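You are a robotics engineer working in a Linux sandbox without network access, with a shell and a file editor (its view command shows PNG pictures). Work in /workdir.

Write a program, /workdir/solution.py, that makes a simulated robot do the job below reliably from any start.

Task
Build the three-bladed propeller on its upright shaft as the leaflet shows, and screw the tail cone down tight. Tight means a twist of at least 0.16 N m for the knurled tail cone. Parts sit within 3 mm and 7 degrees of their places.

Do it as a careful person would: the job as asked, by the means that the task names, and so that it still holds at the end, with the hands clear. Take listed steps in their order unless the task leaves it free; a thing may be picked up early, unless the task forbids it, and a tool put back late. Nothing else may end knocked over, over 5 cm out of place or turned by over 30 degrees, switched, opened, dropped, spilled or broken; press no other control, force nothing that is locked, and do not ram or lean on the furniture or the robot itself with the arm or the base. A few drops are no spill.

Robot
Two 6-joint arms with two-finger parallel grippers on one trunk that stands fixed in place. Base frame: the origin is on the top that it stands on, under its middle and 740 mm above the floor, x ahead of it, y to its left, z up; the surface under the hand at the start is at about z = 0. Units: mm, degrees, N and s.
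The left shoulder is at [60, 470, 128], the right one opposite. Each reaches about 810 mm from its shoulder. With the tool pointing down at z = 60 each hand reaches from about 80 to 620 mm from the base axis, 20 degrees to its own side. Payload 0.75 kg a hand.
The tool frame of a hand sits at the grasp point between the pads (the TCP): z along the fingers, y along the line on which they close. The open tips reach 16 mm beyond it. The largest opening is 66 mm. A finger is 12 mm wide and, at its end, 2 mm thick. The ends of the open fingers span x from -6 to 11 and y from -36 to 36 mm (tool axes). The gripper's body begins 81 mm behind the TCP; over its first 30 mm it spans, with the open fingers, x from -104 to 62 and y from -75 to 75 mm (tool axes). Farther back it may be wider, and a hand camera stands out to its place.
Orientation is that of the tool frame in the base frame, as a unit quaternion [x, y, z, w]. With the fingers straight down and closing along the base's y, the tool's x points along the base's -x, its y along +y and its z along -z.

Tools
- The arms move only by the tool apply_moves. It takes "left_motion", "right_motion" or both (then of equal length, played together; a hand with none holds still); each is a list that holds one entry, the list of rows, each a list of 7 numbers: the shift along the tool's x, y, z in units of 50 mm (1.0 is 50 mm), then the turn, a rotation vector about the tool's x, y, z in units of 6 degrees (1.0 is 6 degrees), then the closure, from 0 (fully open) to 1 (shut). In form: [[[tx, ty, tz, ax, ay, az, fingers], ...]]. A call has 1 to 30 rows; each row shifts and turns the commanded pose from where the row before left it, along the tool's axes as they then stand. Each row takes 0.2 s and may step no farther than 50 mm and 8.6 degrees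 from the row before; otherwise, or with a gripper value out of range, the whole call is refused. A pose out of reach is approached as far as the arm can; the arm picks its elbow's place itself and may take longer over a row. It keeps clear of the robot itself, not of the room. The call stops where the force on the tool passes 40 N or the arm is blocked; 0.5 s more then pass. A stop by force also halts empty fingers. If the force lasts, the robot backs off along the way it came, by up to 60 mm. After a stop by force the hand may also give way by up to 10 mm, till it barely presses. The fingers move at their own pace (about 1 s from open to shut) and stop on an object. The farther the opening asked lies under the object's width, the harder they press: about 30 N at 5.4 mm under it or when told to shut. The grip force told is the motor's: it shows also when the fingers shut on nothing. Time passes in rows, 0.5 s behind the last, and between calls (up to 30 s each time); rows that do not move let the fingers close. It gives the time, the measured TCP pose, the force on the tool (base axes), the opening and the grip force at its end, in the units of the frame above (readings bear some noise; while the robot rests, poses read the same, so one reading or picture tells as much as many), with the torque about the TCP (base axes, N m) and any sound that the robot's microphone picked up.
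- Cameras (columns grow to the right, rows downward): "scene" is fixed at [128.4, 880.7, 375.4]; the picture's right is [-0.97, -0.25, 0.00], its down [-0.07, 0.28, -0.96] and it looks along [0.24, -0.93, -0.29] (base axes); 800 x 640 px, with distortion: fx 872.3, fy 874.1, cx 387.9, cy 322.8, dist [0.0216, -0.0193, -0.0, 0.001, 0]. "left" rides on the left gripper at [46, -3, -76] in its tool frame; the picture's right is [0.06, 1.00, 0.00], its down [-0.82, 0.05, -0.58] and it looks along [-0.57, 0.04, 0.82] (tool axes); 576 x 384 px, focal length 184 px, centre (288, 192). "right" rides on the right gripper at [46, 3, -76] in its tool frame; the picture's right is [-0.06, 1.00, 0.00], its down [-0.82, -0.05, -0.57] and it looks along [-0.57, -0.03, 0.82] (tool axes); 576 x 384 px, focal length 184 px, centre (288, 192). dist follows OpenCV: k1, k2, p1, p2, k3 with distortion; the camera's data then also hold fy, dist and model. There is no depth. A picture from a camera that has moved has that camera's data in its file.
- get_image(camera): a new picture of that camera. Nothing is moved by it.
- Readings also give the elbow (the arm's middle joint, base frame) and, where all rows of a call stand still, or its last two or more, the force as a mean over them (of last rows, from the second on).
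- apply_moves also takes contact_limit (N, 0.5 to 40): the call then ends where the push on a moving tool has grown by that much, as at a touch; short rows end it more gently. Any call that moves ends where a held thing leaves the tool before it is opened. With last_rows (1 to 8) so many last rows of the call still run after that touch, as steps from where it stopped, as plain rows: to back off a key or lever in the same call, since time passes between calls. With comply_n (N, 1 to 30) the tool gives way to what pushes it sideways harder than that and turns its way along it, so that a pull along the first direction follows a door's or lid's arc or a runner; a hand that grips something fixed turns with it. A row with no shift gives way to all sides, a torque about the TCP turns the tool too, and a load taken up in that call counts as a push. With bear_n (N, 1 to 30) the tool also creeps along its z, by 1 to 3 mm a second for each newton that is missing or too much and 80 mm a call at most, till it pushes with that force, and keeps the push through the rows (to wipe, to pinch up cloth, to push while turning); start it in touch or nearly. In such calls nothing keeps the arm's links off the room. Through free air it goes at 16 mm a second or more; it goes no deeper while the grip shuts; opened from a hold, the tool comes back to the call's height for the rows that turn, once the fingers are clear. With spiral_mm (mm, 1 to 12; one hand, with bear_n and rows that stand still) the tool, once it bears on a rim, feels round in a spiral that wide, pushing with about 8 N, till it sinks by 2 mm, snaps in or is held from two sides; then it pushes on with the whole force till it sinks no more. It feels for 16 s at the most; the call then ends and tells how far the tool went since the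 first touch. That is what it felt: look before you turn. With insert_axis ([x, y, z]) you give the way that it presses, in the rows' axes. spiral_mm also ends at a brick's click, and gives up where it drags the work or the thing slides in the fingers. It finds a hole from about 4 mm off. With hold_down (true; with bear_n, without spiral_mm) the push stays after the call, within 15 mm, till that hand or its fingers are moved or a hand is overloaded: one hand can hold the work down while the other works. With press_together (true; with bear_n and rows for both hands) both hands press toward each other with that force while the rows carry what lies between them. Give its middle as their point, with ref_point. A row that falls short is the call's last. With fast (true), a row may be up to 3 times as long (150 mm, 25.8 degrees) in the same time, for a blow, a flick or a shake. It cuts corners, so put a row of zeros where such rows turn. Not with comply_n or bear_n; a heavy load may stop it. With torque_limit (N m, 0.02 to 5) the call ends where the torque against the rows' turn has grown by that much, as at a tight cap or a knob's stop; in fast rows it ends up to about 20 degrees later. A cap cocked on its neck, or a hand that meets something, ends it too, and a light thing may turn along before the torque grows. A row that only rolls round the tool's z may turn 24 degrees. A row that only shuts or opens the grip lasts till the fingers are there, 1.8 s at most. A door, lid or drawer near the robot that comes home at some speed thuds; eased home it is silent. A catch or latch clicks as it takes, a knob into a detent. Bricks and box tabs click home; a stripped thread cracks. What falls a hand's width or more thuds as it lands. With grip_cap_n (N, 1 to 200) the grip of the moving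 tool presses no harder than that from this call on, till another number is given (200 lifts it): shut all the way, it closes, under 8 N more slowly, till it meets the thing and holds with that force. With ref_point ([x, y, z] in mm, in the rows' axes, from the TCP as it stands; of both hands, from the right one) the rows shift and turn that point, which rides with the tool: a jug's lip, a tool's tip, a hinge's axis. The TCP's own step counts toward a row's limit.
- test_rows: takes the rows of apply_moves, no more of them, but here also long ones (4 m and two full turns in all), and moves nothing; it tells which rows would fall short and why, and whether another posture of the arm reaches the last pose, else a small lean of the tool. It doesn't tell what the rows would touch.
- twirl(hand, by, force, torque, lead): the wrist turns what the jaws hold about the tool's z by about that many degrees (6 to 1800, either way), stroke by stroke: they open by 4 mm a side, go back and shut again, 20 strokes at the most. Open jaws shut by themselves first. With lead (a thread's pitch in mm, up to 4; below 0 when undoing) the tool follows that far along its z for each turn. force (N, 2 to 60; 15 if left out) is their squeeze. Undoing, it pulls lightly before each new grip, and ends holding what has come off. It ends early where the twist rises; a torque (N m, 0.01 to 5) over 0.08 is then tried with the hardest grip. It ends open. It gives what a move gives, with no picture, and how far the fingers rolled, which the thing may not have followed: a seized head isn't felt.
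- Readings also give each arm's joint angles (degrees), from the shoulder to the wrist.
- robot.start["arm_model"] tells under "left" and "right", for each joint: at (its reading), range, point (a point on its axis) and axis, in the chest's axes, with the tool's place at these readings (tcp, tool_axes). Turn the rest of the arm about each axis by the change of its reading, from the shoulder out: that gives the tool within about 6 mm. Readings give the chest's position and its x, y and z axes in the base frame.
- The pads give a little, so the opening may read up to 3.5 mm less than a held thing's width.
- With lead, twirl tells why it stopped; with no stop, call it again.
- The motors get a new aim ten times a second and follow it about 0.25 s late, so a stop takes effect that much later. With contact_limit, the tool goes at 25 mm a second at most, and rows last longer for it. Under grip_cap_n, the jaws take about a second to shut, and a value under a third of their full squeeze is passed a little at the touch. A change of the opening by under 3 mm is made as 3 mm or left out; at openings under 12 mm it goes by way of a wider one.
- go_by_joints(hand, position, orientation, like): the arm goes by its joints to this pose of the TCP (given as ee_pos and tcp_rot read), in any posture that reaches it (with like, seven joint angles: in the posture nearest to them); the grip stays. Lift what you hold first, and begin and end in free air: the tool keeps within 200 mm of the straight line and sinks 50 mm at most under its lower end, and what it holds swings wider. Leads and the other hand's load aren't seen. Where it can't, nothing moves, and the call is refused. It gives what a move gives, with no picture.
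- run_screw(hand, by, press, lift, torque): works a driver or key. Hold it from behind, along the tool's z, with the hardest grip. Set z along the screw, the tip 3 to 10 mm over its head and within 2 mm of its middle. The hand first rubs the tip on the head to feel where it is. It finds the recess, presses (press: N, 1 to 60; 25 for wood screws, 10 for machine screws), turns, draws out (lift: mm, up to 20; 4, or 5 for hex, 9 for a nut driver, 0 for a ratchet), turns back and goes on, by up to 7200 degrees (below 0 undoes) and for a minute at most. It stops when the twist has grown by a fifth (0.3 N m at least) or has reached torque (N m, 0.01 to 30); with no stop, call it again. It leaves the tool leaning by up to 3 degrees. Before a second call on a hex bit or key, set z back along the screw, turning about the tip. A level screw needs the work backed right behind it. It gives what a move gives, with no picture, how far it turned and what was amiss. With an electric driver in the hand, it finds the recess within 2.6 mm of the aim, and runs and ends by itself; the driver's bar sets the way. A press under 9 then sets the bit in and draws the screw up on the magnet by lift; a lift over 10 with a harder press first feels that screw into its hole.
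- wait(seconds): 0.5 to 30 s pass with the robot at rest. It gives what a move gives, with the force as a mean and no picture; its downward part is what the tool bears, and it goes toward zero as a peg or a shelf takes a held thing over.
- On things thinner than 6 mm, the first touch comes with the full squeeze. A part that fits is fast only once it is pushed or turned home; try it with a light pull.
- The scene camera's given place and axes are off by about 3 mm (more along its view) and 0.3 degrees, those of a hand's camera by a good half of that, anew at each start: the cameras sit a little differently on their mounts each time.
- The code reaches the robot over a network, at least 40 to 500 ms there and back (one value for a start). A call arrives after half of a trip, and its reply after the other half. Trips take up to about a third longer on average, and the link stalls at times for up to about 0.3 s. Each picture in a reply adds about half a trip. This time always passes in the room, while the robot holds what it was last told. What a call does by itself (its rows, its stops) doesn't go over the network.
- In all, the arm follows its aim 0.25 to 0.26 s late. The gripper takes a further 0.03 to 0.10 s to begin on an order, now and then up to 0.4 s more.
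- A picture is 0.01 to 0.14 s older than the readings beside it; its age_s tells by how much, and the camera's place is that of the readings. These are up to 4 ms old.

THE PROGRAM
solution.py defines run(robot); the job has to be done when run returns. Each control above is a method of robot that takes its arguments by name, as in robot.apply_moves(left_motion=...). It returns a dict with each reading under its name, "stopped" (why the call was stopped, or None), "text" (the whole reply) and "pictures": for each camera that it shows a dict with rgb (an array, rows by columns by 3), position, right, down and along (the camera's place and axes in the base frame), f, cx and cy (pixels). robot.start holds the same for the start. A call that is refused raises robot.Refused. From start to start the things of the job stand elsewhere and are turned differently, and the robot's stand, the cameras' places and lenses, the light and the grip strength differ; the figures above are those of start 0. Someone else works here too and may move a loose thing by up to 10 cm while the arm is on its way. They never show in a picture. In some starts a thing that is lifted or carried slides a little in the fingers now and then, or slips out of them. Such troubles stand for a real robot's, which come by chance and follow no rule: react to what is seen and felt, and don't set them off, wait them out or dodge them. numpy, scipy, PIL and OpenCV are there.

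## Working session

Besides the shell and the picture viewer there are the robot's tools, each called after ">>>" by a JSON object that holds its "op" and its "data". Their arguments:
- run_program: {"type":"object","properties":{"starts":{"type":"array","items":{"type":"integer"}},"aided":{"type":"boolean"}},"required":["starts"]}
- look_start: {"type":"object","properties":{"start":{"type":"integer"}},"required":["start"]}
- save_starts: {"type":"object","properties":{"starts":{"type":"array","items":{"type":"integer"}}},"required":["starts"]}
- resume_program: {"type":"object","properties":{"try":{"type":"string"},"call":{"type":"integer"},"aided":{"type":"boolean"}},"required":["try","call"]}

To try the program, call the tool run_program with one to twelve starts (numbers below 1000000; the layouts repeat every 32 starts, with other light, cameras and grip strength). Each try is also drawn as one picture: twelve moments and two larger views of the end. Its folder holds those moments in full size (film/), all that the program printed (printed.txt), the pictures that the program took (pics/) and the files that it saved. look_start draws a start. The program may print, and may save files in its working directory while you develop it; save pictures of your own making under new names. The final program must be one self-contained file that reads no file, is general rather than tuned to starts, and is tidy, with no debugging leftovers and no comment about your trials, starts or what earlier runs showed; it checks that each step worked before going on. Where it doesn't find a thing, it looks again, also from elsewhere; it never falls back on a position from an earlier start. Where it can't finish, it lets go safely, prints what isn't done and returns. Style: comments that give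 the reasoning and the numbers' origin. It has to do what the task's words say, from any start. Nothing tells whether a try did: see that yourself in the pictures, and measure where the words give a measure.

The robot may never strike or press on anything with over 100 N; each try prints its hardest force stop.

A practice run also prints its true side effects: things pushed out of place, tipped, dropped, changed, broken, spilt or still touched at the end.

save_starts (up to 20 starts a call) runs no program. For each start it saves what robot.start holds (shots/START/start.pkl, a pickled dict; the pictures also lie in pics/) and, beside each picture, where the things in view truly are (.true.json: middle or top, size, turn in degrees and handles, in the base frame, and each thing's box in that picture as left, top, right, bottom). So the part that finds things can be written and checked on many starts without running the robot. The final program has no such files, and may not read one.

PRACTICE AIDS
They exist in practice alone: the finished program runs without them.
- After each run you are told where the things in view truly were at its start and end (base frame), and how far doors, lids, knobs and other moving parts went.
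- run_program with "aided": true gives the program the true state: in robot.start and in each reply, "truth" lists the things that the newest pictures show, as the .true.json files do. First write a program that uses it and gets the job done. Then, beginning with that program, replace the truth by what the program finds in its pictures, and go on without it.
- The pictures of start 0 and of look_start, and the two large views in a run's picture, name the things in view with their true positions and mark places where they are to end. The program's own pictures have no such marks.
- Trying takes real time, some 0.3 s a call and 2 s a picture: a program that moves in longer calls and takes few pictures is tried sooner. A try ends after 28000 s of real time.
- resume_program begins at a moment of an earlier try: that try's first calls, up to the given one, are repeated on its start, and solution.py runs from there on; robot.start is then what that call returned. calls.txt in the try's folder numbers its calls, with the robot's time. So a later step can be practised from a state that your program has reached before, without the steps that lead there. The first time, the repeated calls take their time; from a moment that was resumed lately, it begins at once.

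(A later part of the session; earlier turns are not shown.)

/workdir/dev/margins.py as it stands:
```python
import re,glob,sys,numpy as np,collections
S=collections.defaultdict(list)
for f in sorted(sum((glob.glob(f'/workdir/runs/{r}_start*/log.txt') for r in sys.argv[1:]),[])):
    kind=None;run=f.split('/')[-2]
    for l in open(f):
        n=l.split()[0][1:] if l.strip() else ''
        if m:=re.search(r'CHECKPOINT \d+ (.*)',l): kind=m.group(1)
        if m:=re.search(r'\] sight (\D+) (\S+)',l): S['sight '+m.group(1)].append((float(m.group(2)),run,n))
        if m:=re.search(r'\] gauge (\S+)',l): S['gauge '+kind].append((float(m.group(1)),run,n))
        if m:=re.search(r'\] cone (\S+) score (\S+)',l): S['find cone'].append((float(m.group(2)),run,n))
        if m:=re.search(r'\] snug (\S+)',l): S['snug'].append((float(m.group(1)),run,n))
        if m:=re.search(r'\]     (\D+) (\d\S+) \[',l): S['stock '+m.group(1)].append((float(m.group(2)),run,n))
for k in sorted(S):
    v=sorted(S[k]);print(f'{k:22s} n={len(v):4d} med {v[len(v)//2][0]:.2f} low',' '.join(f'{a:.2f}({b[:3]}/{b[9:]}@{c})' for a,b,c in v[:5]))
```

>>> {"op": "run_program", "data": {"starts": [124,125,126,127,128,129,130,131,132,133,134,135]}}

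```text
start 124: the program ran to its end; ended at 1219 s after 610 calls; force stops 0; side effects: none; picture: runs/039_start124/film.png
truly, at the start (base frame, mm): flanged stern bearing middle [257.0, 383.0, 14.0], turned -168.0 degrees; red thrust washer middle [270.0, 280.0, 22.0], turned -90.0 degrees; dowelled hub half middle [449.0, 27.0, 23.0], turned 45.0 degrees; propeller vane middle [194.0, -24.0, 12.0], turned 34.0 degrees; propeller vane middle [343.0, -97.0, 30.0], turned -90.0 degrees; propeller vane middle [453.0, -121.0, 17.0], turned 34.0 degrees; toothed hub half middle [360.0, 290.0, 22.0], turned -90.0 degrees; knurled tail cone middle [454.0, 151.0, 26.0], turned -22.0 degrees; blue shaft block middle [320.0, 75.0, 64.0], turned -90.0 degrees; propeller board middle [345.0, 75.0, 18.0], turned -90.0 degrees; propeller leaflet middle [612.0, 54.0, 133.0], turned -90.0 degrees; yellow duster middle [329.0, 556.0, 13.0], its own corners [[216.0, 480.0, 1.0], [433.0, 486.0, 1.0], [429.0, 641.0, 1.0], [228.0, 640.0, 1.0]], 40% lying open
truly, at the end (base frame, mm): flanged stern bearing middle [310.0, 154.0, 52.0], turned 67.0 degrees; dowelled hub half middle [310.0, 154.0, 81.0], turned 29.0 degrees; propeller vane middle [351.0, 177.0, 85.0], turned 30.0 degrees; propeller vane middle [309.0, 107.0, 85.0], turned -90.0 degrees; propeller vane middle [269.0, 178.0, 85.0], turned 150.0 degrees; toothed hub half middle [310.0, 154.0, 92.0], turned -90.0 degrees; knurled tail cone middle [310.0, 154.0, 122.0], turned 114.0 degrees; yellow duster middle [329.0, 556.0, 13.0], its own corners [[216.0, 479.0, 1.0], [433.0, 486.0, 1.0], [429.0, 641.0, 1.0], [228.0, 640.0, 1.0]], 40% lying open; blue shaft block middle [310.0, 154.0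, 64.0], turned -91.0 degrees; propeller board middle [335.0, 154.0, 18.0], turned -91.0 degrees; propeller leaflet middle [612.0, 54.0, 133.0], turned -90.0 degrees
Starting over on a part: the board is not where it was
BUILT

start 125: the program ran to its end; ended at 1153 s after 670 calls; force stops 0; side effects: none; picture: runs/039_start125/film.png
truly, at the start (base frame, mm): flanged stern bearing middle [297.0, 127.0, 26.0], turned 116.0 degrees; red thrust washer middle [270.0, 180.0, 22.0], turned -90.0 degrees; dowelled hub half middle [360.0, 105.0, 29.0], turned -90.0 degrees; propeller vane middle [187.0, -137.0, 6.0], turned 91.0 degrees; propeller vane middle [345.0, -225.0, 18.0], turned -42.0 degrees; propeller vane middle [453.0, 15.0, 18.0], turned 120.0 degrees; toothed hub half middle [409.0, 202.0, 22.0], turned -68.0 degrees; knurled tail cone middle [429.0, -123.0, 26.0], turned -69.0 degrees; blue shaft block middle [320.0, -25.0, 64.0], turned -90.0 degrees; propeller board middle [345.0, -25.0, 18.0], turned -90.0 degrees; propeller leaflet middle [628.0, 7.0, 133.0], turned -91.0 degrees; yellow duster middle [328.0, 456.0, 13.0], its own corners [[216.0, 380.0, 1.0], [433.0, 386.0, 1.0], [429.0, 541.0, 1.0], [228.0, 540.0, 1.0]], 40% lying open
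truly, at the end (base frame, mm): flanged stern bearing middle [321.0, -25.0, 52.0], turned 107.0 degrees; dowelled hub half middle [321.0, -25.0, 81.0], turned -91.0 degrees; propeller vane middle [362.0, -2.0, 85.0], turned 29.0 degrees; propeller vane middle [320.0, -72.0, 85.0], turned -90.0 degrees; propeller vane middle [280.0, -1.0, 85.0], turned 150.0 degrees; toothed hub half middle [321.0, -25.0, 92.0], turned 150.0 degrees; knurled tail cone middle [320.0, -25.0, 122.0], turned 100.0 degrees; blue shaft block middle [320.0, -25.0, 64.0], turned -90.0 degrees; propeller board middle [345.0, -25.0, 18.0], turned -90.0 degrees
Starting over on a part: stopped in row 6 (left hand): the held thing left the tool
Starting over on a part: stopped in row 7 (right hand): the held thing left the tool
Starting over on a part: stopped in row 9 (right hand): the held thing left the tool
Starting over on a part: the toothed half is not where it was
BUILT

start 126: the program ran to its end; ended at 1187 s after 605 calls; force stops 0; side effects: none; picture: runs/039_start126/film.png
truly, at the start (base frame, mm): flanged stern bearing middle [185.0, 319.0, 14.0], turned -71.0 degrees; red thrust washer middle [270.0, 280.0, 22.0], turned -90.0 degrees; dowelled hub half middle [426.0, -7.0, 23.0], turned -59.0 degrees; propeller vane middle [216.0, -87.0, 14.0], turned -106.0 degrees; propeller vane middle [343.0, -97.0, 30.0], turned -90.0 degrees; propeller vane middle [418.0, -129.0, 18.0], turned 1.0 degrees; toothed hub half middle [360.0, 290.0, 22.0], turned -90.0 degrees; knurled tail cone middle [511.0, 130.0, 14.0], turned -40.0 degrees; blue shaft block middle [320.0, 75.0, 64.0], turned -90.0 degrees; propeller board middle [345.0, 75.0, 18.0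], turned -90.0 degrees; propeller leaflet middle [623.0, 78.0, 133.0], turned -91.0 degrees; yellow duster middle [329.0, 556.0, 13.0], its own corners [[216.0, 480.0, 1.0], [433.0, 486.0, 1.0], [429.0, 641.0, 1.0], [228.0, 640.0, 1.0]], 40% lying open
truly, at the end (base frame, mm): flanged stern bearing middle [321.0, 74.0, 52.0], turned -114.0 degrees; dowelled hub half middle [321.0, 74.0, 81.0], turned -91.0 degrees; propeller vane middle [320.0, 27.0, 85.0], turned -91.0 degrees; propeller vane middle [281.0, 99.0, 85.0], turned 148.0 degrees; propeller vane middle [362.0, 97.0, 85.0], turned 29.0 degrees; toothed hub half middle [321.0, 74.0, 92.0], turned -91.0 degrees; knurled tail cone middle [321.0, 74.0, 122.0], turned 35.0 degrees; yellow duster middle [329.0, 556.0, 13.0], its own corners [[216.0, 480.0, 1.0], [433.0, 486.0, 1.0], [429.0, 641.0, 1.0], [228.0, 640.0, 1.0]], 40% lying open; propeller leaflet middle [623.0, 78.0, 133.0], turned -91.0 degrees; blue shaft block middle [321.0, 74.0, 64.0], turned -90.0 degrees; propeller board middle [346.0, 74.0, 18.0], turned -90.0 degrees
Starting over on a part: the vane is not where it was
BUILT

start 127: the program ran to its end; ended at 917 s after 509 calls; force stops 0; side effects: none; picture: runs/039_start127/film.png
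truly, at the start (base frame, mm): flanged stern bearing middle [241.0, 211.0, 20.0], turned -1.0 degrees; red thrust washer middle [220.0, 130.0, 22.0], turned -90.0 degrees; dowelled hub half middle [313.0, 116.0, 23.0], turned -74.0 degrees; propeller vane middle [107.0, -6.0, 6.0], turned -174.0 degrees; propeller vane middle [268.0, -199.0, 18.0], turned -165.0 degrees; propeller vane middle [375.0, -304.0, 18.0], turned -29.0 degrees; toothed hub half middle [412.0, 36.0, 22.0], turned -76.0 degrees; knurled tail cone middle [374.0, 112.0, 26.0], turned -146.0 degrees; blue shaft block middle [270.0, -75.0, 64.0], turned -90.0 degrees; propeller board middle [295.0, -75.0, 18.0], turned -90.0 degrees; yellow duster middle [278.0, 406.0, 13.0], its own corners [[166.0, 330.0, 1.0], [383.0, 336.0, 1.0], [379.0, 491.0, 1.0], [178.0, 490.0, 1.0]], 40% lying open; propeller leaflet middle [575.0, -7.0, 133.0], turned -89.0 degrees
truly, at the end (base frame, mm): flanged stern bearing middle [270.0, -75.0, 52.0], turned -128.0 degrees; dowelled hub half middle [270.0, -75.0, 81.0], turned -90.0 degrees; propeller vane middle [270.0, -122.0, 85.0], turned -90.0 degrees; propeller vane middle [229.0, -52.0, 85.0], turned 151.0 degrees; propeller vane middle [311.0, -51.0, 85.0], turned 31.0 degrees; toothed hub half middle [270.0, -75.0, 92.0], turned 31.0 degrees; knurled tail cone middle [270.0, -75.0, 122.0], turned 17.0 degrees; yellow duster middle [278.0, 406.0, 13.0], its own corners [[166.0, 330.0, 1.0], [383.0, 336.0, 1.0], [379.0, 491.0, 1.0], [178.0, 490.0, 1.0]], 40% lying open; red tape gun middle [294.0, 679.0, 29.0], turned 10.0 degrees; blue shaft block middle [270.0, -75.0, 64.0], turned -90.0 degrees; propeller board middle [295.0, -75.0, 18.0], turned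 -90.0 degrees; propeller leaflet middle [575.0, -7.0, 133.0], turned -89.0 degrees
Starting over on a part: the cone hangs askew in the fingers
BUILT

start 128: the program ran to its end; ended at 949 s after 601 calls; force stops 0; side effects: none; picture: runs/039_start128/film.png
truly, at the start (base frame, mm): flanged stern bearing middle [229.0, 179.0, 26.0], turned 163.0 degrees; red thrust washer middle [270.0, 280.0, 22.0], turned -90.0 degrees; dowelled hub half middle [429.0, 113.0, 23.0], turned 1.0 degrees; propeller vane middle [163.0, -8.0, 6.0], turned -92.0 degrees; propeller vane middle [345.0, -100.0, 18.0], turned -172.0 degrees; propeller vane middle [463.0, -75.0, 17.0], turned 67.0 degrees; toothed hub half middle [360.0, 290.0, 22.0], turned -90.0 degrees; knurled tail cone middle [460.0, 302.0, 26.0], turned 39.0 degrees; blue shaft block middle [320.0, 75.0, 64.0], turned -90.0 degrees; propeller board middle [345.0, 75.0, 18.0], turned -90.0 degrees; propeller leaflet middle [620.0, 134.0, 133.0], turned -92.0 degrees; yellow duster middle [329.0, 556.0, 13.0], its own corners [[216.0, 480.0, 1.0], [433.0, 486.0, 1.0], [429.0, 641.0, 1.0], [228.0, 640.0, 1.0]], 40% lying open
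truly, at the end (base frame, mm): flanged stern bearing middle [321.0, 75.0, 52.0], turned 164.0 degrees; dowelled hub half middle [321.0, 75.0, 81.0], turned 29.0 degrees; propeller vane middle [320.0, 27.0, 85.0], turned -91.0 degrees; propeller vane middle [280.0, 99.0, 85.0], turned 149.0 degrees; propeller vane middle [362.0, 97.0, 85.0], turned 28.0 degrees; toothed hub half middle [321.0, 75.0, 92.0], turned -90.0 degrees; knurled tail cone middle [320.0, 75.0, 122.0], turned 171.0 degrees; yellow duster middle [329.0, 556.0, 13.0], its own corners [[216.0, 480.0, 1.0], [433.0, 486.0, 1.0], [429.0, 641.0, 1.0], [228.0, 640.0, 1.0]], 40% lying open; propeller leaflet middle [620.0, 134.0, 133.0], turned -92.0 degrees; blue shaft block middle [320.0, 75.0, 64.0], turned -90.0 degrees; propeller board middle [345.0, 75.0, 18.0], turned -90.0 degrees
Starting over on a part: stopped in row 9 (left hand): the held thing left the tool
BUILT

start 129: the program ran to its end; ended at 874 s after 517 calls; force stops 0; side effects: none; picture: runs/039_start129/film.png
truly, at the start (base frame, mm): flanged stern bearing middle [183.0, 269.0, 14.0], turned 92.0 degrees; red thrust washer middle [270.0, 230.0, 22.0], turned -90.0 degrees; dowelled hub half middle [396.0, 205.0, 23.0], turned 49.0 degrees; propeller vane middle [206.0, -154.0, 10.0], turned 76.0 degrees; propeller vane middle [343.0, -147.0, 30.0], turned -90.0 degrees; propeller vane middle [448.0, -151.0, 18.0], turned -90.0 degrees; toothed hub half middle [433.0, 110.0, 22.0], turned -109.0 degrees; knurled tail cone middle [458.0, -52.0, 26.0], turned 83.0 degrees; blue shaft block middle [320.0, 25.0, 64.0], turned -90.0 degrees; propeller board middle [345.0, 25.0, 18.0], turned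 -90.0 degrees; propeller leaflet middle [612.0, -19.0, 133.0], turned -90.0 degrees; yellow duster middle [328.0, 506.0, 13.0], its own corners [[216.0, 430.0, 1.0], [433.0, 436.0, 1.0], [429.0, 591.0, 1.0], [228.0, 590.0, 1.0]], 40% lying open
truly, at the end (base frame, mm): flanged stern bearing middle [321.0, 24.0, 52.0], turned -69.0 degrees; dowelled hub half middle [321.0, 24.0, 81.0], turned 31.0 degrees; propeller vane middle [280.0, 47.0, 85.0], turned 151.0 degrees; propeller vane middle [322.0, -23.0, 85.0], turned -89.0 degrees; propeller vane middle [362.0, 48.0, 85.0], turned 31.0 degrees; toothed hub half middle [321.0, 24.0, 92.0], turned -89.0 degrees; knurled tail cone middle [321.0, 24.0, 122.0], turned 109.0 degrees; yellow duster middle [328.0, 506.0, 13.0], its own corners [[216.0, 430.0, 1.0], [433.0, 436.0, 1.0], [429.0, 591.0, 1.0], [228.0, 590.0, 1.0]], 40% lying open; red tape gun middle [344.0, 779.0, 29.0], turned 10.0 degrees; propeller leaflet middle [612.0, -19.0, 133.0], turned -90.0 degrees; blue shaft block middle [321.0, 24.0, 64.0], turned -90.0 degrees
BUILT

start 130: the program ran to its end; ended at 1054 s after 626 calls; force stops 0; side effects: none; picture: runs/039_start130/film.png
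truly, at the start (base frame, mm): flanged stern bearing middle [162.0, 211.0, 19.0], turned 43.0 degrees; red thrust washer middle [220.0, 130.0, 22.0], turned -90.0 degrees; dowelled hub half middle [315.0, 126.0, 23.0], turned 71.0 degrees; propeller vane middle [161.0, -304.0, 11.0], turned -71.0 degrees; propeller vane middle [212.0, 64.0, 18.0], turned 176.0 degrees; propeller vane middle [407.0, -185.0, 17.0], turned -6.0 degrees; toothed hub half middle [405.0, 39.0, 22.0], turned -65.0 degrees; knurled tail cone middle [448.0, -154.0, 14.0], turned -25.0 degrees; blue shaft block middle [270.0, -75.0, 64.0], turned -90.0 degrees; propeller board middle [295.0, -75.0, 18.0], turned -90.0 degrees; propeller leaflet middle [573.0, -55.0, 133.0], turned -92.0 degrees; yellow duster middle [278.0, 406.0, 13.0], its own corners [[166.0, 330.0, 1.0], [383.0, 336.0, 1.0], [379.0, 491.0, 1.0], [178.0, 490.0, 1.0]], 40% lying open
truly, at the end (base frame, mm): flanged stern bearing middle [270.0, -76.0, 52.0], turned 53.0 degrees; red thrust washer middle [270.0, -75.0, 68.0], turned -99.0 degrees; dowelled hub half middle [270.0, -76.0, 81.0], turned 30.0 degrees; propeller vane middle [271.0, -123.0, 85.0], turned -89.0 degrees; propeller vane middle [230.0, -52.0, 85.0], turned 150.0 degrees; propeller vane middle [311.0, -53.0, 85.0], turned 30.0 degrees; toothed hub half middle [270.0, -76.0, 92.0], turned -90.0 degrees; knurled tail cone middle [270.0, -76.0, 122.0], turned -137.0 degrees; yellow duster middle [278.0, 406.0, 13.0], its own corners [[166.0, 330.0, 1.0], [383.0, 336.0, 1.0], [379.0, 491.0, 1.0], [178.0, 490.0, 1.0]], 40% lying open; propeller leaflet middle [573.0, -55.0, 133.0], turned -92.0 degrees; propeller board middle [295.0, -75.0, 18.0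], turned -90.0 degrees; blue shaft block middle [270.0, -76.0, 64.0], turned -90.0 degrees
Starting over on a part: stopped in row 5 (left hand): the held thing left the tool
Starting over on a part: stopped in row 6 (right hand): the held thing left the tool
BUILT

start 131: the program ran to its end; ended at 934 s after 532 calls; force stops 0; side effects: none; picture: runs/039_start131/film.png
truly, at the start (base frame, mm): flanged stern bearing middle [326.0, -78.0, 26.0], turned -89.0 degrees; red thrust washer middle [270.0, 230.0, 22.0], turned -90.0 degrees; dowelled hub half middle [360.0, 155.0, 29.0], turned -90.0 degrees; propeller vane middle [207.0, -173.0, 13.0], turned 167.0 degrees; propeller vane middle [308.0, -195.0, 18.0], turned 115.0 degrees; propeller vane middle [473.0, -35.0, 13.0], turned 29.0 degrees; toothed hub half middle [432.0, 214.0, 22.0], turned 178.0 degrees; knurled tail cone middle [434.0, 87.0, 26.0], turned -134.0 degrees; blue shaft block middle [320.0, 25.0, 64.0], turned -90.0 degrees; propeller board middle [345.0, 25.0, 18.0], turned -90.0 degrees; propeller leaflet middle [629.0, 37.0, 133.0], turned -91.0 degrees; yellow duster middle [329.0, 506.0, 13.0], its own corners [[216.0, 430.0, 1.0], [433.0, 436.0, 1.0], [429.0, 591.0, 1.0], [228.0, 590.0, 1.0]], 40% lying open
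truly, at the end (base frame, mm): flanged stern bearing middle [320.0, 25.0, 52.0], turned -80.0 degrees; dowelled hub half middle [320.0, 25.0, 81.0], turned -89.0 degrees; propeller vane middle [279.0, 48.0, 85.0], turned 150.0 degrees; propeller vane middle [360.0, 49.0, 85.0], turned 32.0 degrees; propeller vane middle [321.0, -22.0, 85.0], turned -89.0 degrees; toothed hub half middle [320.0, 25.0, 92.0], turned 150.0 degrees; knurled tail cone middle [320.0, 25.0, 122.0], turned 14.0 degrees; yellow duster middle [329.0, 506.0, 13.0], its own corners [[216.0, 430.0, 1.0], [433.0, 436.0, 1.0], [429.0, 591.0, 1.0], [228.0, 590.0, 1.0]], 40% lying open; propeller leaflet middle [629.0, 37.0, 133.0], turned -91.0 degrees; red tape gun middle [344.0, 779.0, 29.0], turned 10.0 degrees; blue shaft block middle [320.0, 25.0, 64.0], turned -90.0 degrees; propeller board middle [345.0, 25.0, 18.0], turned -90.0 degrees
BUILT

start 132: the program ran to its end; ended at 1001 s after 610 calls; force stops 0; side effects: none; picture: runs/039_start132/film.png
truly, at the start (base frame, mm): flanged stern bearing middle [258.0, 209.0, 20.0], turned -8.0 degrees; red thrust washer middle [220.0, 130.0, 22.0], turned -90.0 degrees; dowelled hub half middle [435.0, -79.0, 18.0], turned -107.0 degrees; propeller vane middle [151.0, 111.0, 13.0], turned 173.0 degrees; propeller vane middle [373.0, -247.0, 30.0], turned -90.0 degrees; toothed hub half middle [392.0, 91.0, 22.0], turned 12.0 degrees; knurled tail cone middle [369.0, -161.0, 26.0], turned 125.0 degrees; blue shaft block middle [270.0, -75.0, 64.0], turned -90.0 degrees; propeller board middle [295.0, -75.0, 18.0], turned -90.0 degrees; propeller leaflet middle [578.0, -105.0, 133.0], turned -90.0 degrees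; yellow duster middle [279.0, 406.0, 13.0], its own corners [[166.0, 330.0, 1.0], [383.0, 336.0, 1.0], [379.0, 491.0, 1.0], [178.0, 490.0, 1.0]], 40% lying open
truly, at the end (base frame, mm): flanged stern bearing middle [270.0, -75.0, 52.0], turned -130.0 degrees; dowelled hub half middle [270.0, -75.0, 81.0], turned -91.0 degrees; propeller vane middle [311.0, -53.0, 85.0], turned 29.0 degrees; propeller vane middle [230.0, -51.0, 85.0], turned 149.0 degrees; propeller vane middle [270.0, -123.0, 85.0], turned -90.0 degrees; toothed hub half middle [270.0, -75.0, 92.0], turned -91.0 degrees; knurled tail cone middle [270.0, -75.0, 122.0], turned -36.0 degrees; yellow duster middle [279.0, 406.0, 13.0], its own corners [[166.0, 330.0, 1.0], [383.0, 336.0, 1.0], [379.0, 491.0, 1.0], [178.0, 490.0, 1.0]], 40% lying open; propeller leaflet middle [578.0, -105.0, 133.0], turned -90.0 degrees; propeller board middle [295.0, -75.0, 18.0], turned -90.0 degrees; blue shaft block middle [270.0, -75.0, 64.0], turned -90.0 degrees
Starting over on a part: stopped in row 6 (right hand): the held thing left the tool
Starting over on a part: no way to set the cone down
BUILT

start 133: the program ran to its end; ended at 882 s after 556 calls; force stops 0; side effects: none; picture: runs/039_start133/film.png
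truly, at the start (base frame, mm): flanged stern bearing middle [363.0, 224.0, 26.0], turned 176.0 degrees; red thrust washer middle [270.0, 180.0, 22.0], turned -90.0 degrees; dowelled hub half middle [360.0, 105.0, 29.0], turned -90.0 degrees; propeller vane middle [241.0, -275.0, 15.0], turned -2.0 degrees; propeller vane middle [219.0, 58.0, 17.0], turned -86.0 degrees; propeller vane middle [394.0, -222.0, 18.0], turned 81.0 degrees; toothed hub half middle [462.0, -15.0, 22.0], turned -19.0 degrees; knurled tail cone middle [491.0, -93.0, 14.0], turned -86.0 degrees; blue shaft block middle [320.0, -25.0, 64.0], turned -90.0 degrees; propeller board middle [345.0, -25.0, 18.0], turned -90.0 degrees; propeller leaflet middle [630.0, -33.0, 133.0], turned -90.0 degrees; yellow duster middle [329.0, 456.0, 13.0], its own corners [[216.0, 380.0, 1.0], [433.0, 386.0, 1.0], [429.0, 541.0, 1.0], [228.0, 540.0, 1.0]], 40% lying open
truly, at the end (base frame, mm): flanged stern bearing middle [320.0, -25.0, 52.0], turned 139.0 degrees; dowelled hub half middle [320.0, -25.0, 81.0], turned -91.0 degrees; propeller vane middle [362.0, -2.0, 85.0], turned 29.0 degrees; propeller vane middle [319.0, -72.0, 85.0], turned -91.0 degrees; propeller vane middle [280.0, 0.0, 85.0], turned 149.0 degrees; toothed hub half middle [320.0, -25.0, 92.0], turned 29.0 degrees; knurled tail cone middle [320.0, -25.0, 122.0], turned 156.0 degrees; yellow duster middle [329.0, 456.0, 13.0], its own corners [[216.0, 380.0, 1.0], [433.0, 386.0, 1.0], [429.0, 541.0, 1.0], [228.0, 540.0, 1.0]], 40% lying open; propeller leaflet middle [630.0, -33.0, 133.0], turned -90.0 degrees; blue shaft block middle [320.0, -25.0, 64.0], turned -90.0 degrees; propeller board middle [345.0, -25.0, 18.0],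 turned -90.0 degrees
Starting over on a part: the bearing is not where it was
BUILT

start 134: the program ran to its end; ended at 1008 s after 579 calls; force stops 0; side effects: none; picture: runs/039_start134/film.png
truly, at the start (base frame, mm): flanged stern bearing middle [297.0, 342.0, 26.0], turned 5.0 degrees; red thrust washer middle [270.0, 280.0, 22.0], turned -90.0 degrees; dowelled hub half middle [464.0, 301.0, 23.0], turned -101.0 degrees; propeller vane middle [194.0, -86.0, 9.0], turned 64.0 degrees; propeller vane middle [336.0, -152.0, 18.0], turned -106.0 degrees; propeller vane middle [451.0, -118.0, 18.0], turned 72.0 degrees; toothed hub half middle [484.0, 30.0, 18.0], turned -2.0 degrees; knurled tail cone middle [418.0, 155.0, 26.0], turned -79.0 degrees; blue shaft block middle [320.0, 75.0, 64.0], turned -90.0 degrees; propeller board middle [345.0, 75.0, 18.0], turned -90.0 degrees; propeller leaflet middle [628.0, 93.0, 133.0], turned -92.0 degrees; yellow duster middle [329.0, 556.0, 13.0], its own corners [[216.0, 480.0, 1.0], [433.0, 486.0, 1.0], [429.0, 641.0, 1.0], [228.0, 640.0, 1.0]], 40% lying open
truly, at the end (base frame, mm): flanged stern bearing middle [321.0, 75.0, 52.0], turned -26.0 degrees; red thrust washer middle [321.0, 74.0, 68.0], turned -100.0 degrees; dowelled hub half middle [321.0, 74.0, 81.0], turned -90.0 degrees; propeller vane middle [280.0, 98.0, 85.0], turned 150.0 degrees; propeller vane middle [321.0, 28.0, 85.0], turned -90.0 degrees; propeller vane middle [362.0, 98.0, 85.0], turned 30.0 degrees; toothed hub half middle [321.0, 74.0, 92.0], turned -90.0 degrees; knurled tail cone middle [321.0, 75.0, 122.0], turned 178.0 degrees; yellow duster middle [329.0, 556.0, 13.0], its own corners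 [[216.0, 480.0, 1.0], [433.0, 486.0, 1.0], [429.0, 641.0, 1.0], [228.0, 640.0, 1.0]], 40% lying open; propeller leaflet middle [628.0, 93.0, 133.0], turned -92.0 degrees; blue shaft block middle [321.0, 75.0, 64.0], turned -90.0 degrees; propeller board middle [346.0, 75.0, 18.0], turned -90.0 degrees
Starting over on a part: the dowelled half is not where it was
BUILT

start 135: the program ran to its end; ended at 854 s after 490 calls; force stops 0; side effects: none; picture: runs/039_start135/film.png
truly, at the start (base frame, mm): flanged stern bearing middle [349.0, 305.0, 26.0], turned -47.0 degrees; red thrust washer middle [270.0, 280.0, 22.0], turned -90.0 degrees; dowelled hub half middle [420.0, 119.0, 23.0], turned -2.0 degrees; propeller vane middle [204.0, -167.0, 13.0], turned -140.0 degrees; propeller vane middle [345.0, -118.0, 18.0], turned 75.0 degrees; propeller vane middle [347.0, -29.0, 18.0], turned -176.0 degrees; toothed hub half middle [485.0, 46.0, 18.0], turned -72.0 degrees; knurled tail cone middle [427.0, 256.0, 26.0], turned -65.0 degrees; blue shaft block middle [320.0, 75.0, 64.0], turned -90.0 degrees; propeller board middle [345.0, 75.0, 18.0], turned -90.0 degrees; propeller leaflet middle [630.0, 63.0, 133.0], turned -90.0 degrees; yellow duster middle [328.0, 556.0, 13.0], its own corners [[216.0, 480.0, 1.0], [433.0, 486.0, 1.0], [429.0, 641.0, 1.0], [228.0, 640.0, 1.0]], 40% lying open
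truly, at the end (base frame, mm): flanged stern bearing middle [321.0, 74.0, 52.0], turned -76.0 degrees; dowelled hub half middle [320.0, 74.0, 81.0], turned 30.0 degrees; propeller vane middle [362.0, 97.0, 85.0], turned 29.0 degrees; propeller vane middle [320.0, 27.0, 85.0], turned -91.0 degrees; propeller vane middle [280.0, 98.0, 85.0], turned 150.0 degrees; toothed hub half middle [321.0, 74.0, 92.0], turned -91.0 degrees; knurled tail cone middle [320.0, 74.0, 122.0], turned -79.0 degrees; yellow duster middle [328.0, 556.0, 13.0], its own corners [[216.0, 480.0, 1.0], [433.0, 486.0, 1.0], [429.0, 641.0, 1.0], [228.0, 640.0, 1.0]], 40% lying open; blue shaft block middle [320.0, 74.0, 64.0], turned -90.0 degrees; propeller board middle [345.0, 75.0, 18.0], turned -90.0 degrees; propeller leaflet middle [630.0, 63.0, 133.0], turned -90.0 degrees
BUILT
```

```bash
cd /workdir && ls runs | tail -15 && wc -l src/*.py && cat build.sh && cat dev/sum.sh
```

```text
038_start122
038_start123
039_start124
039_start125
039_start126
039_start127
039_start128
039_start129
039_start130
039_start131
039_start132
039_start133
039_start134
039_start135
routes.pkl
   285 src/a_geom.py
   345 src/b_vision.py
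   391 src/c_arm.py
   232 src/d_bench.py
   232 src/d_plan.py
   285 src/e_job.py
   144 src/f_work.py
   453 src/g_build.py
  2367 total
#!/bin/bash
# build.sh dev|final
cd /workdir; cat src/*.py > dev/prog.py
if [ "$1" = final ]; then cp dev/prog.py solution.py; else cat > solution.py <<'F'
import sys
sys.path.insert(0,'/workdir/dev')
from harness import run
F
fi
#!/bin/bash
for d in /workdir/runs/$1_start*; do echo "== $(basename $d) spiral $(grep -c SPIRAL $d/log.txt) locF $(grep -c 'locate.*False' $d/log.txt) settleF $(grep -c 'settle False' $d/log.txt) travel $(grep -c '] travel' $d/log.txt) setdown $(grep -c set_down $d/log.txt) $(tail -1 $d/log.txt | cut -d']' -f2 | awk '{printf "wall %d cpu %d",$2,$6}')"; grep -E "TROUBLE|ANCHOR|LOWER|BARRED|RETAKE|snug|stray|BOARD|BLOCK|STOP|PUT ASIDE|Error" $d/log.txt | grep -v "STOP stopped.*torque" | cut -c1-130; done
```

```bash
cd /workdir && export OMP_NUM_THREADS=1 OPENBLAS_NUM_THREADS=1 && bash dev/sum.sh 039; python3 dev/margins.py 039; awk 'length>100 {print FILENAME": "FNR}' src/*.py
```

```text
== 039_start124 spiral 0 locF 1 settleF 2 travel 0 setdown 3 wall 1615 cpu 112
[413 818s] stray 3856
[426 818s] BLOCK [0.1 0.  0.2]
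[426 818s] BOARD [317.5 171.5   0. ] tilt 0.0 xhead -0.6 zhead 106
[426 818s] TROUBLE the board is not where it was
[459 818s] RETAKE toothed half
[599 1197s] snug 0.330 roll -150.4
== 039_start125 spiral 0 locF 0 settleF 2 travel 0 setdown 1 wall 1577 cpu 148
[137 239s] STOP stopped in row 6 (left hand): the held thing left the tool; the commanded pose is now the measured one []
[137 239s] TROUBLE stopped in row 6 (left hand): the held thing left the tool
[231 407s] STOP stopped in row 7 (right hand): the held thing left the tool; the commanded pose is now the measured one []
[231 407s] TROUBLE stopped in row 7 (right hand): the held thing left the tool
[353 603s] STOP stopped in row 9 (right hand): the held thing left the tool; the commanded pose is now the measured one []
[353 603s] TROUBLE stopped in row 9 (right hand): the held thing left the tool
[437 711s] TROUBLE the toothed half is not where it was
[659 1132s] snug 0.332 roll -143.2
== 039_start126 spiral 0 locF 1 settleF 4 travel 1 setdown 3 wall 1584 cpu 117
[233 418s] TROUBLE the vane is not where it was
[594 1166s] snug 0.359 roll -147.9
== 039_start127 spiral 0 locF 0 settleF 0 travel 0 setdown 0 wall 1261 cpu 96
[359 636s] TROUBLE the cone hangs askew in the fingers
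[361 642s] PUT ASIDE
[497 894s] snug 0.334 roll -145.5
== 039_start128 spiral 0 locF 0 settleF 3 travel 0 setdown 3 wall 1275 cpu 107
[443 688s] STOP stopped in row 9 (left hand): the held thing left the tool; the commanded pose is now the measured one []
[443 688s] TROUBLE stopped in row 9 (left hand): the held thing left the tool
[590 932s] snug 0.326 roll -146.4
== 039_start129 spiral 0 locF 3 settleF 3 travel 1 setdown 2 wall 1307 cpu 110
[244 382s] ANCHOR 0.0
[321 514s] LOWER FAILED toothed half 0
[506 856s] snug 0.354 roll -150.3
== 039_start130 spiral 0 locF 0 settleF 1 travel 1 setdown 2 wall 1467 cpu 154
[44 90s] STOP stopped in row 5 (left hand): the held thing left the tool; the commanded pose is now the measured one []
[44 90s] TROUBLE stopped in row 5 (left hand): the held thing left the tool
[230 397s] STOP stopped in row 6 (right hand): the held thing left the tool; the commanded pose is now the measured one []
[230 397s] TROUBLE stopped in row 6 (right hand): the held thing left the tool
[614 1032s] snug 0.350 roll -150.3
== 039_start131 spiral 0 locF 0 settleF 5 travel 0 setdown 2 wall 1298 cpu 107
[521 915s] snug 0.344 roll -147.6
== 039_start132 spiral 0 locF 0 settleF 3 travel 0 setdown 2 wall 1384 cpu 127
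[133 225s] STOP stopped in row 6 (right hand): the held thing left the tool; the commanded pose is now the measured one []
[133 225s] TROUBLE stopped in row 6 (right hand): the held thing left the tool
[411 644s] TROUBLE no way to set the cone down
[414 660s] PUT ASIDE
[598 980s] snug 0.334 roll -142.9
== 039_start133 spiral 0 locF 0 settleF 5 travel 0 setdown 2 wall 1230 cpu 125
[32 0s] TROUBLE the bearing is not where it was
[544 861s] snug 0.424 roll -150.3
== 039_start134 spiral 1 locF 0 settleF 4 travel 1 setdown 2 wall 1431 cpu 114
[113 171s] TROUBLE the dowelled half is not where it was
[232 392s] STOP stopped in row 3 (right hand): it sank and bears again, or is held from two sides; the commanded pose is now the m
[568 989s] snug 0.322 roll -150.4
== 039_start135 spiral 0 locF 0 settleF 2 travel 0 setdown 1 wall 1232 cpu 87
[479 835s] snug 0.348 roll -144.9
find cone              n= 108 med 0.63 low 0.56(039/133@524) 0.57(039/127@489) 0.57(039/132@521) 0.57(039/132@556) 0.57(039/132@575)
gauge bearing          n=  77 med 0.73 low 0.60(039/135@41) 0.62(039/130@112) 0.63(039/125@62) 0.64(039/125@54) 0.65(039/125@45)
gauge cone             n=  90 med 0.60 low 0.30(039/124@506) 0.36(039/128@499) 0.37(039/133@456) 0.39(039/129@406) 0.41(039/135@388)
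gauge dowelled half    n=  78 med 0.57 low 0.42(039/127@151) 0.43(039/127@149) 0.44(039/127@140) 0.44(039/130@204) 0.44(039/130@206)
gauge toothed half     n=  75 med 0.69 low 0.48(039/127@311) 0.48(039/135@326) 0.50(039/127@325) 0.51(039/127@327) 0.52(039/135@315)
gauge vane             n= 205 med 0.71 low 0.25(039/126@309) 0.25(039/134@239) 0.33(039/128@243) 0.35(039/127@230) 0.35(039/128@241)
gauge washer           n=  77 med 0.70 low 0.60(039/128@91) 0.61(039/126@110) 0.61(039/126@120) 0.61(039/126@123) 0.61(039/128@88)
sight bearing          n=  14 med 1.06 low 0.81(039/124@32) 0.93(039/126@57) 0.96(039/127@32) 0.99(039/125@32) 1.01(039/126@32)
sight cone             n=  34 med 0.77 low 0.47(039/132@492) 0.49(039/128@431) 0.49(039/134@458) 0.50(039/126@481) 0.50(039/130@511)
sight dowelled half    n=  14 med 0.96 low 0.66(039/130@172) 0.84(039/129@113) 0.85(039/127@128) 0.89(039/125@126) 0.92(039/125@178)
sight toothed half     n=  12 med 1.11 low 0.99(039/130@410) 1.01(039/125@480) 1.04(039/128@329) 1.06(039/127@297) 1.07(039/135@292)
sight vane             n=  41 med 1.14 low 0.91(039/129@202) 0.99(039/128@284) 0.99(039/131@163) 1.00(039/135@158) 1.01(039/128@190)
sight washer           n=  12 med 1.14 low 1.09(039/125@81) 1.12(039/127@83) 1.12(039/128@74) 1.12(039/130@131) 1.12(039/133@120)
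snug                   n=  12 med 0.34 low 0.32(039/134@568) 0.33(039/128@590) 0.33(039/124@599) 0.33(039/125@659) 0.33(039/127@497)
stock bearing          n=  14 med 0.98 low 0.68(039/126@26) 0.77(039/129@26) 0.87(039/130@26) 0.88(039/127@26) 0.93(039/130@79)
stock cone             n=  26 med 0.69 low 0.54(039/127@400) 0.57(039/135@26) 0.58(039/128@479) 0.60(039/124@459) 0.64(039/128@26)
stock dowelled half    n=  17 med 0.95 low 0.83(039/132@168) 0.83(039/132@26) 0.91(039/125@172) 0.91(039/125@26) 0.92(039/130@26)
stock toothed half     n=  22 med 1.12 low 0.88(039/135@26) 0.99(039/134@26) 1.02(039/134@146) 1.09(039/128@26) 1.10(039/125@26)
stock vane             n=  60 med 1.07 low 0.76(039/130@265) 0.78(039/130@79) 0.79(039/130@26) 0.89(039/135@26) 0.90(039/134@146)
stock washer           n=  14 med 1.11 low 1.05(039/127@26) 1.05(039/130@26) 1.05(039/130@79) 1.06(039/135@26) 1.07(039/128@26)
```

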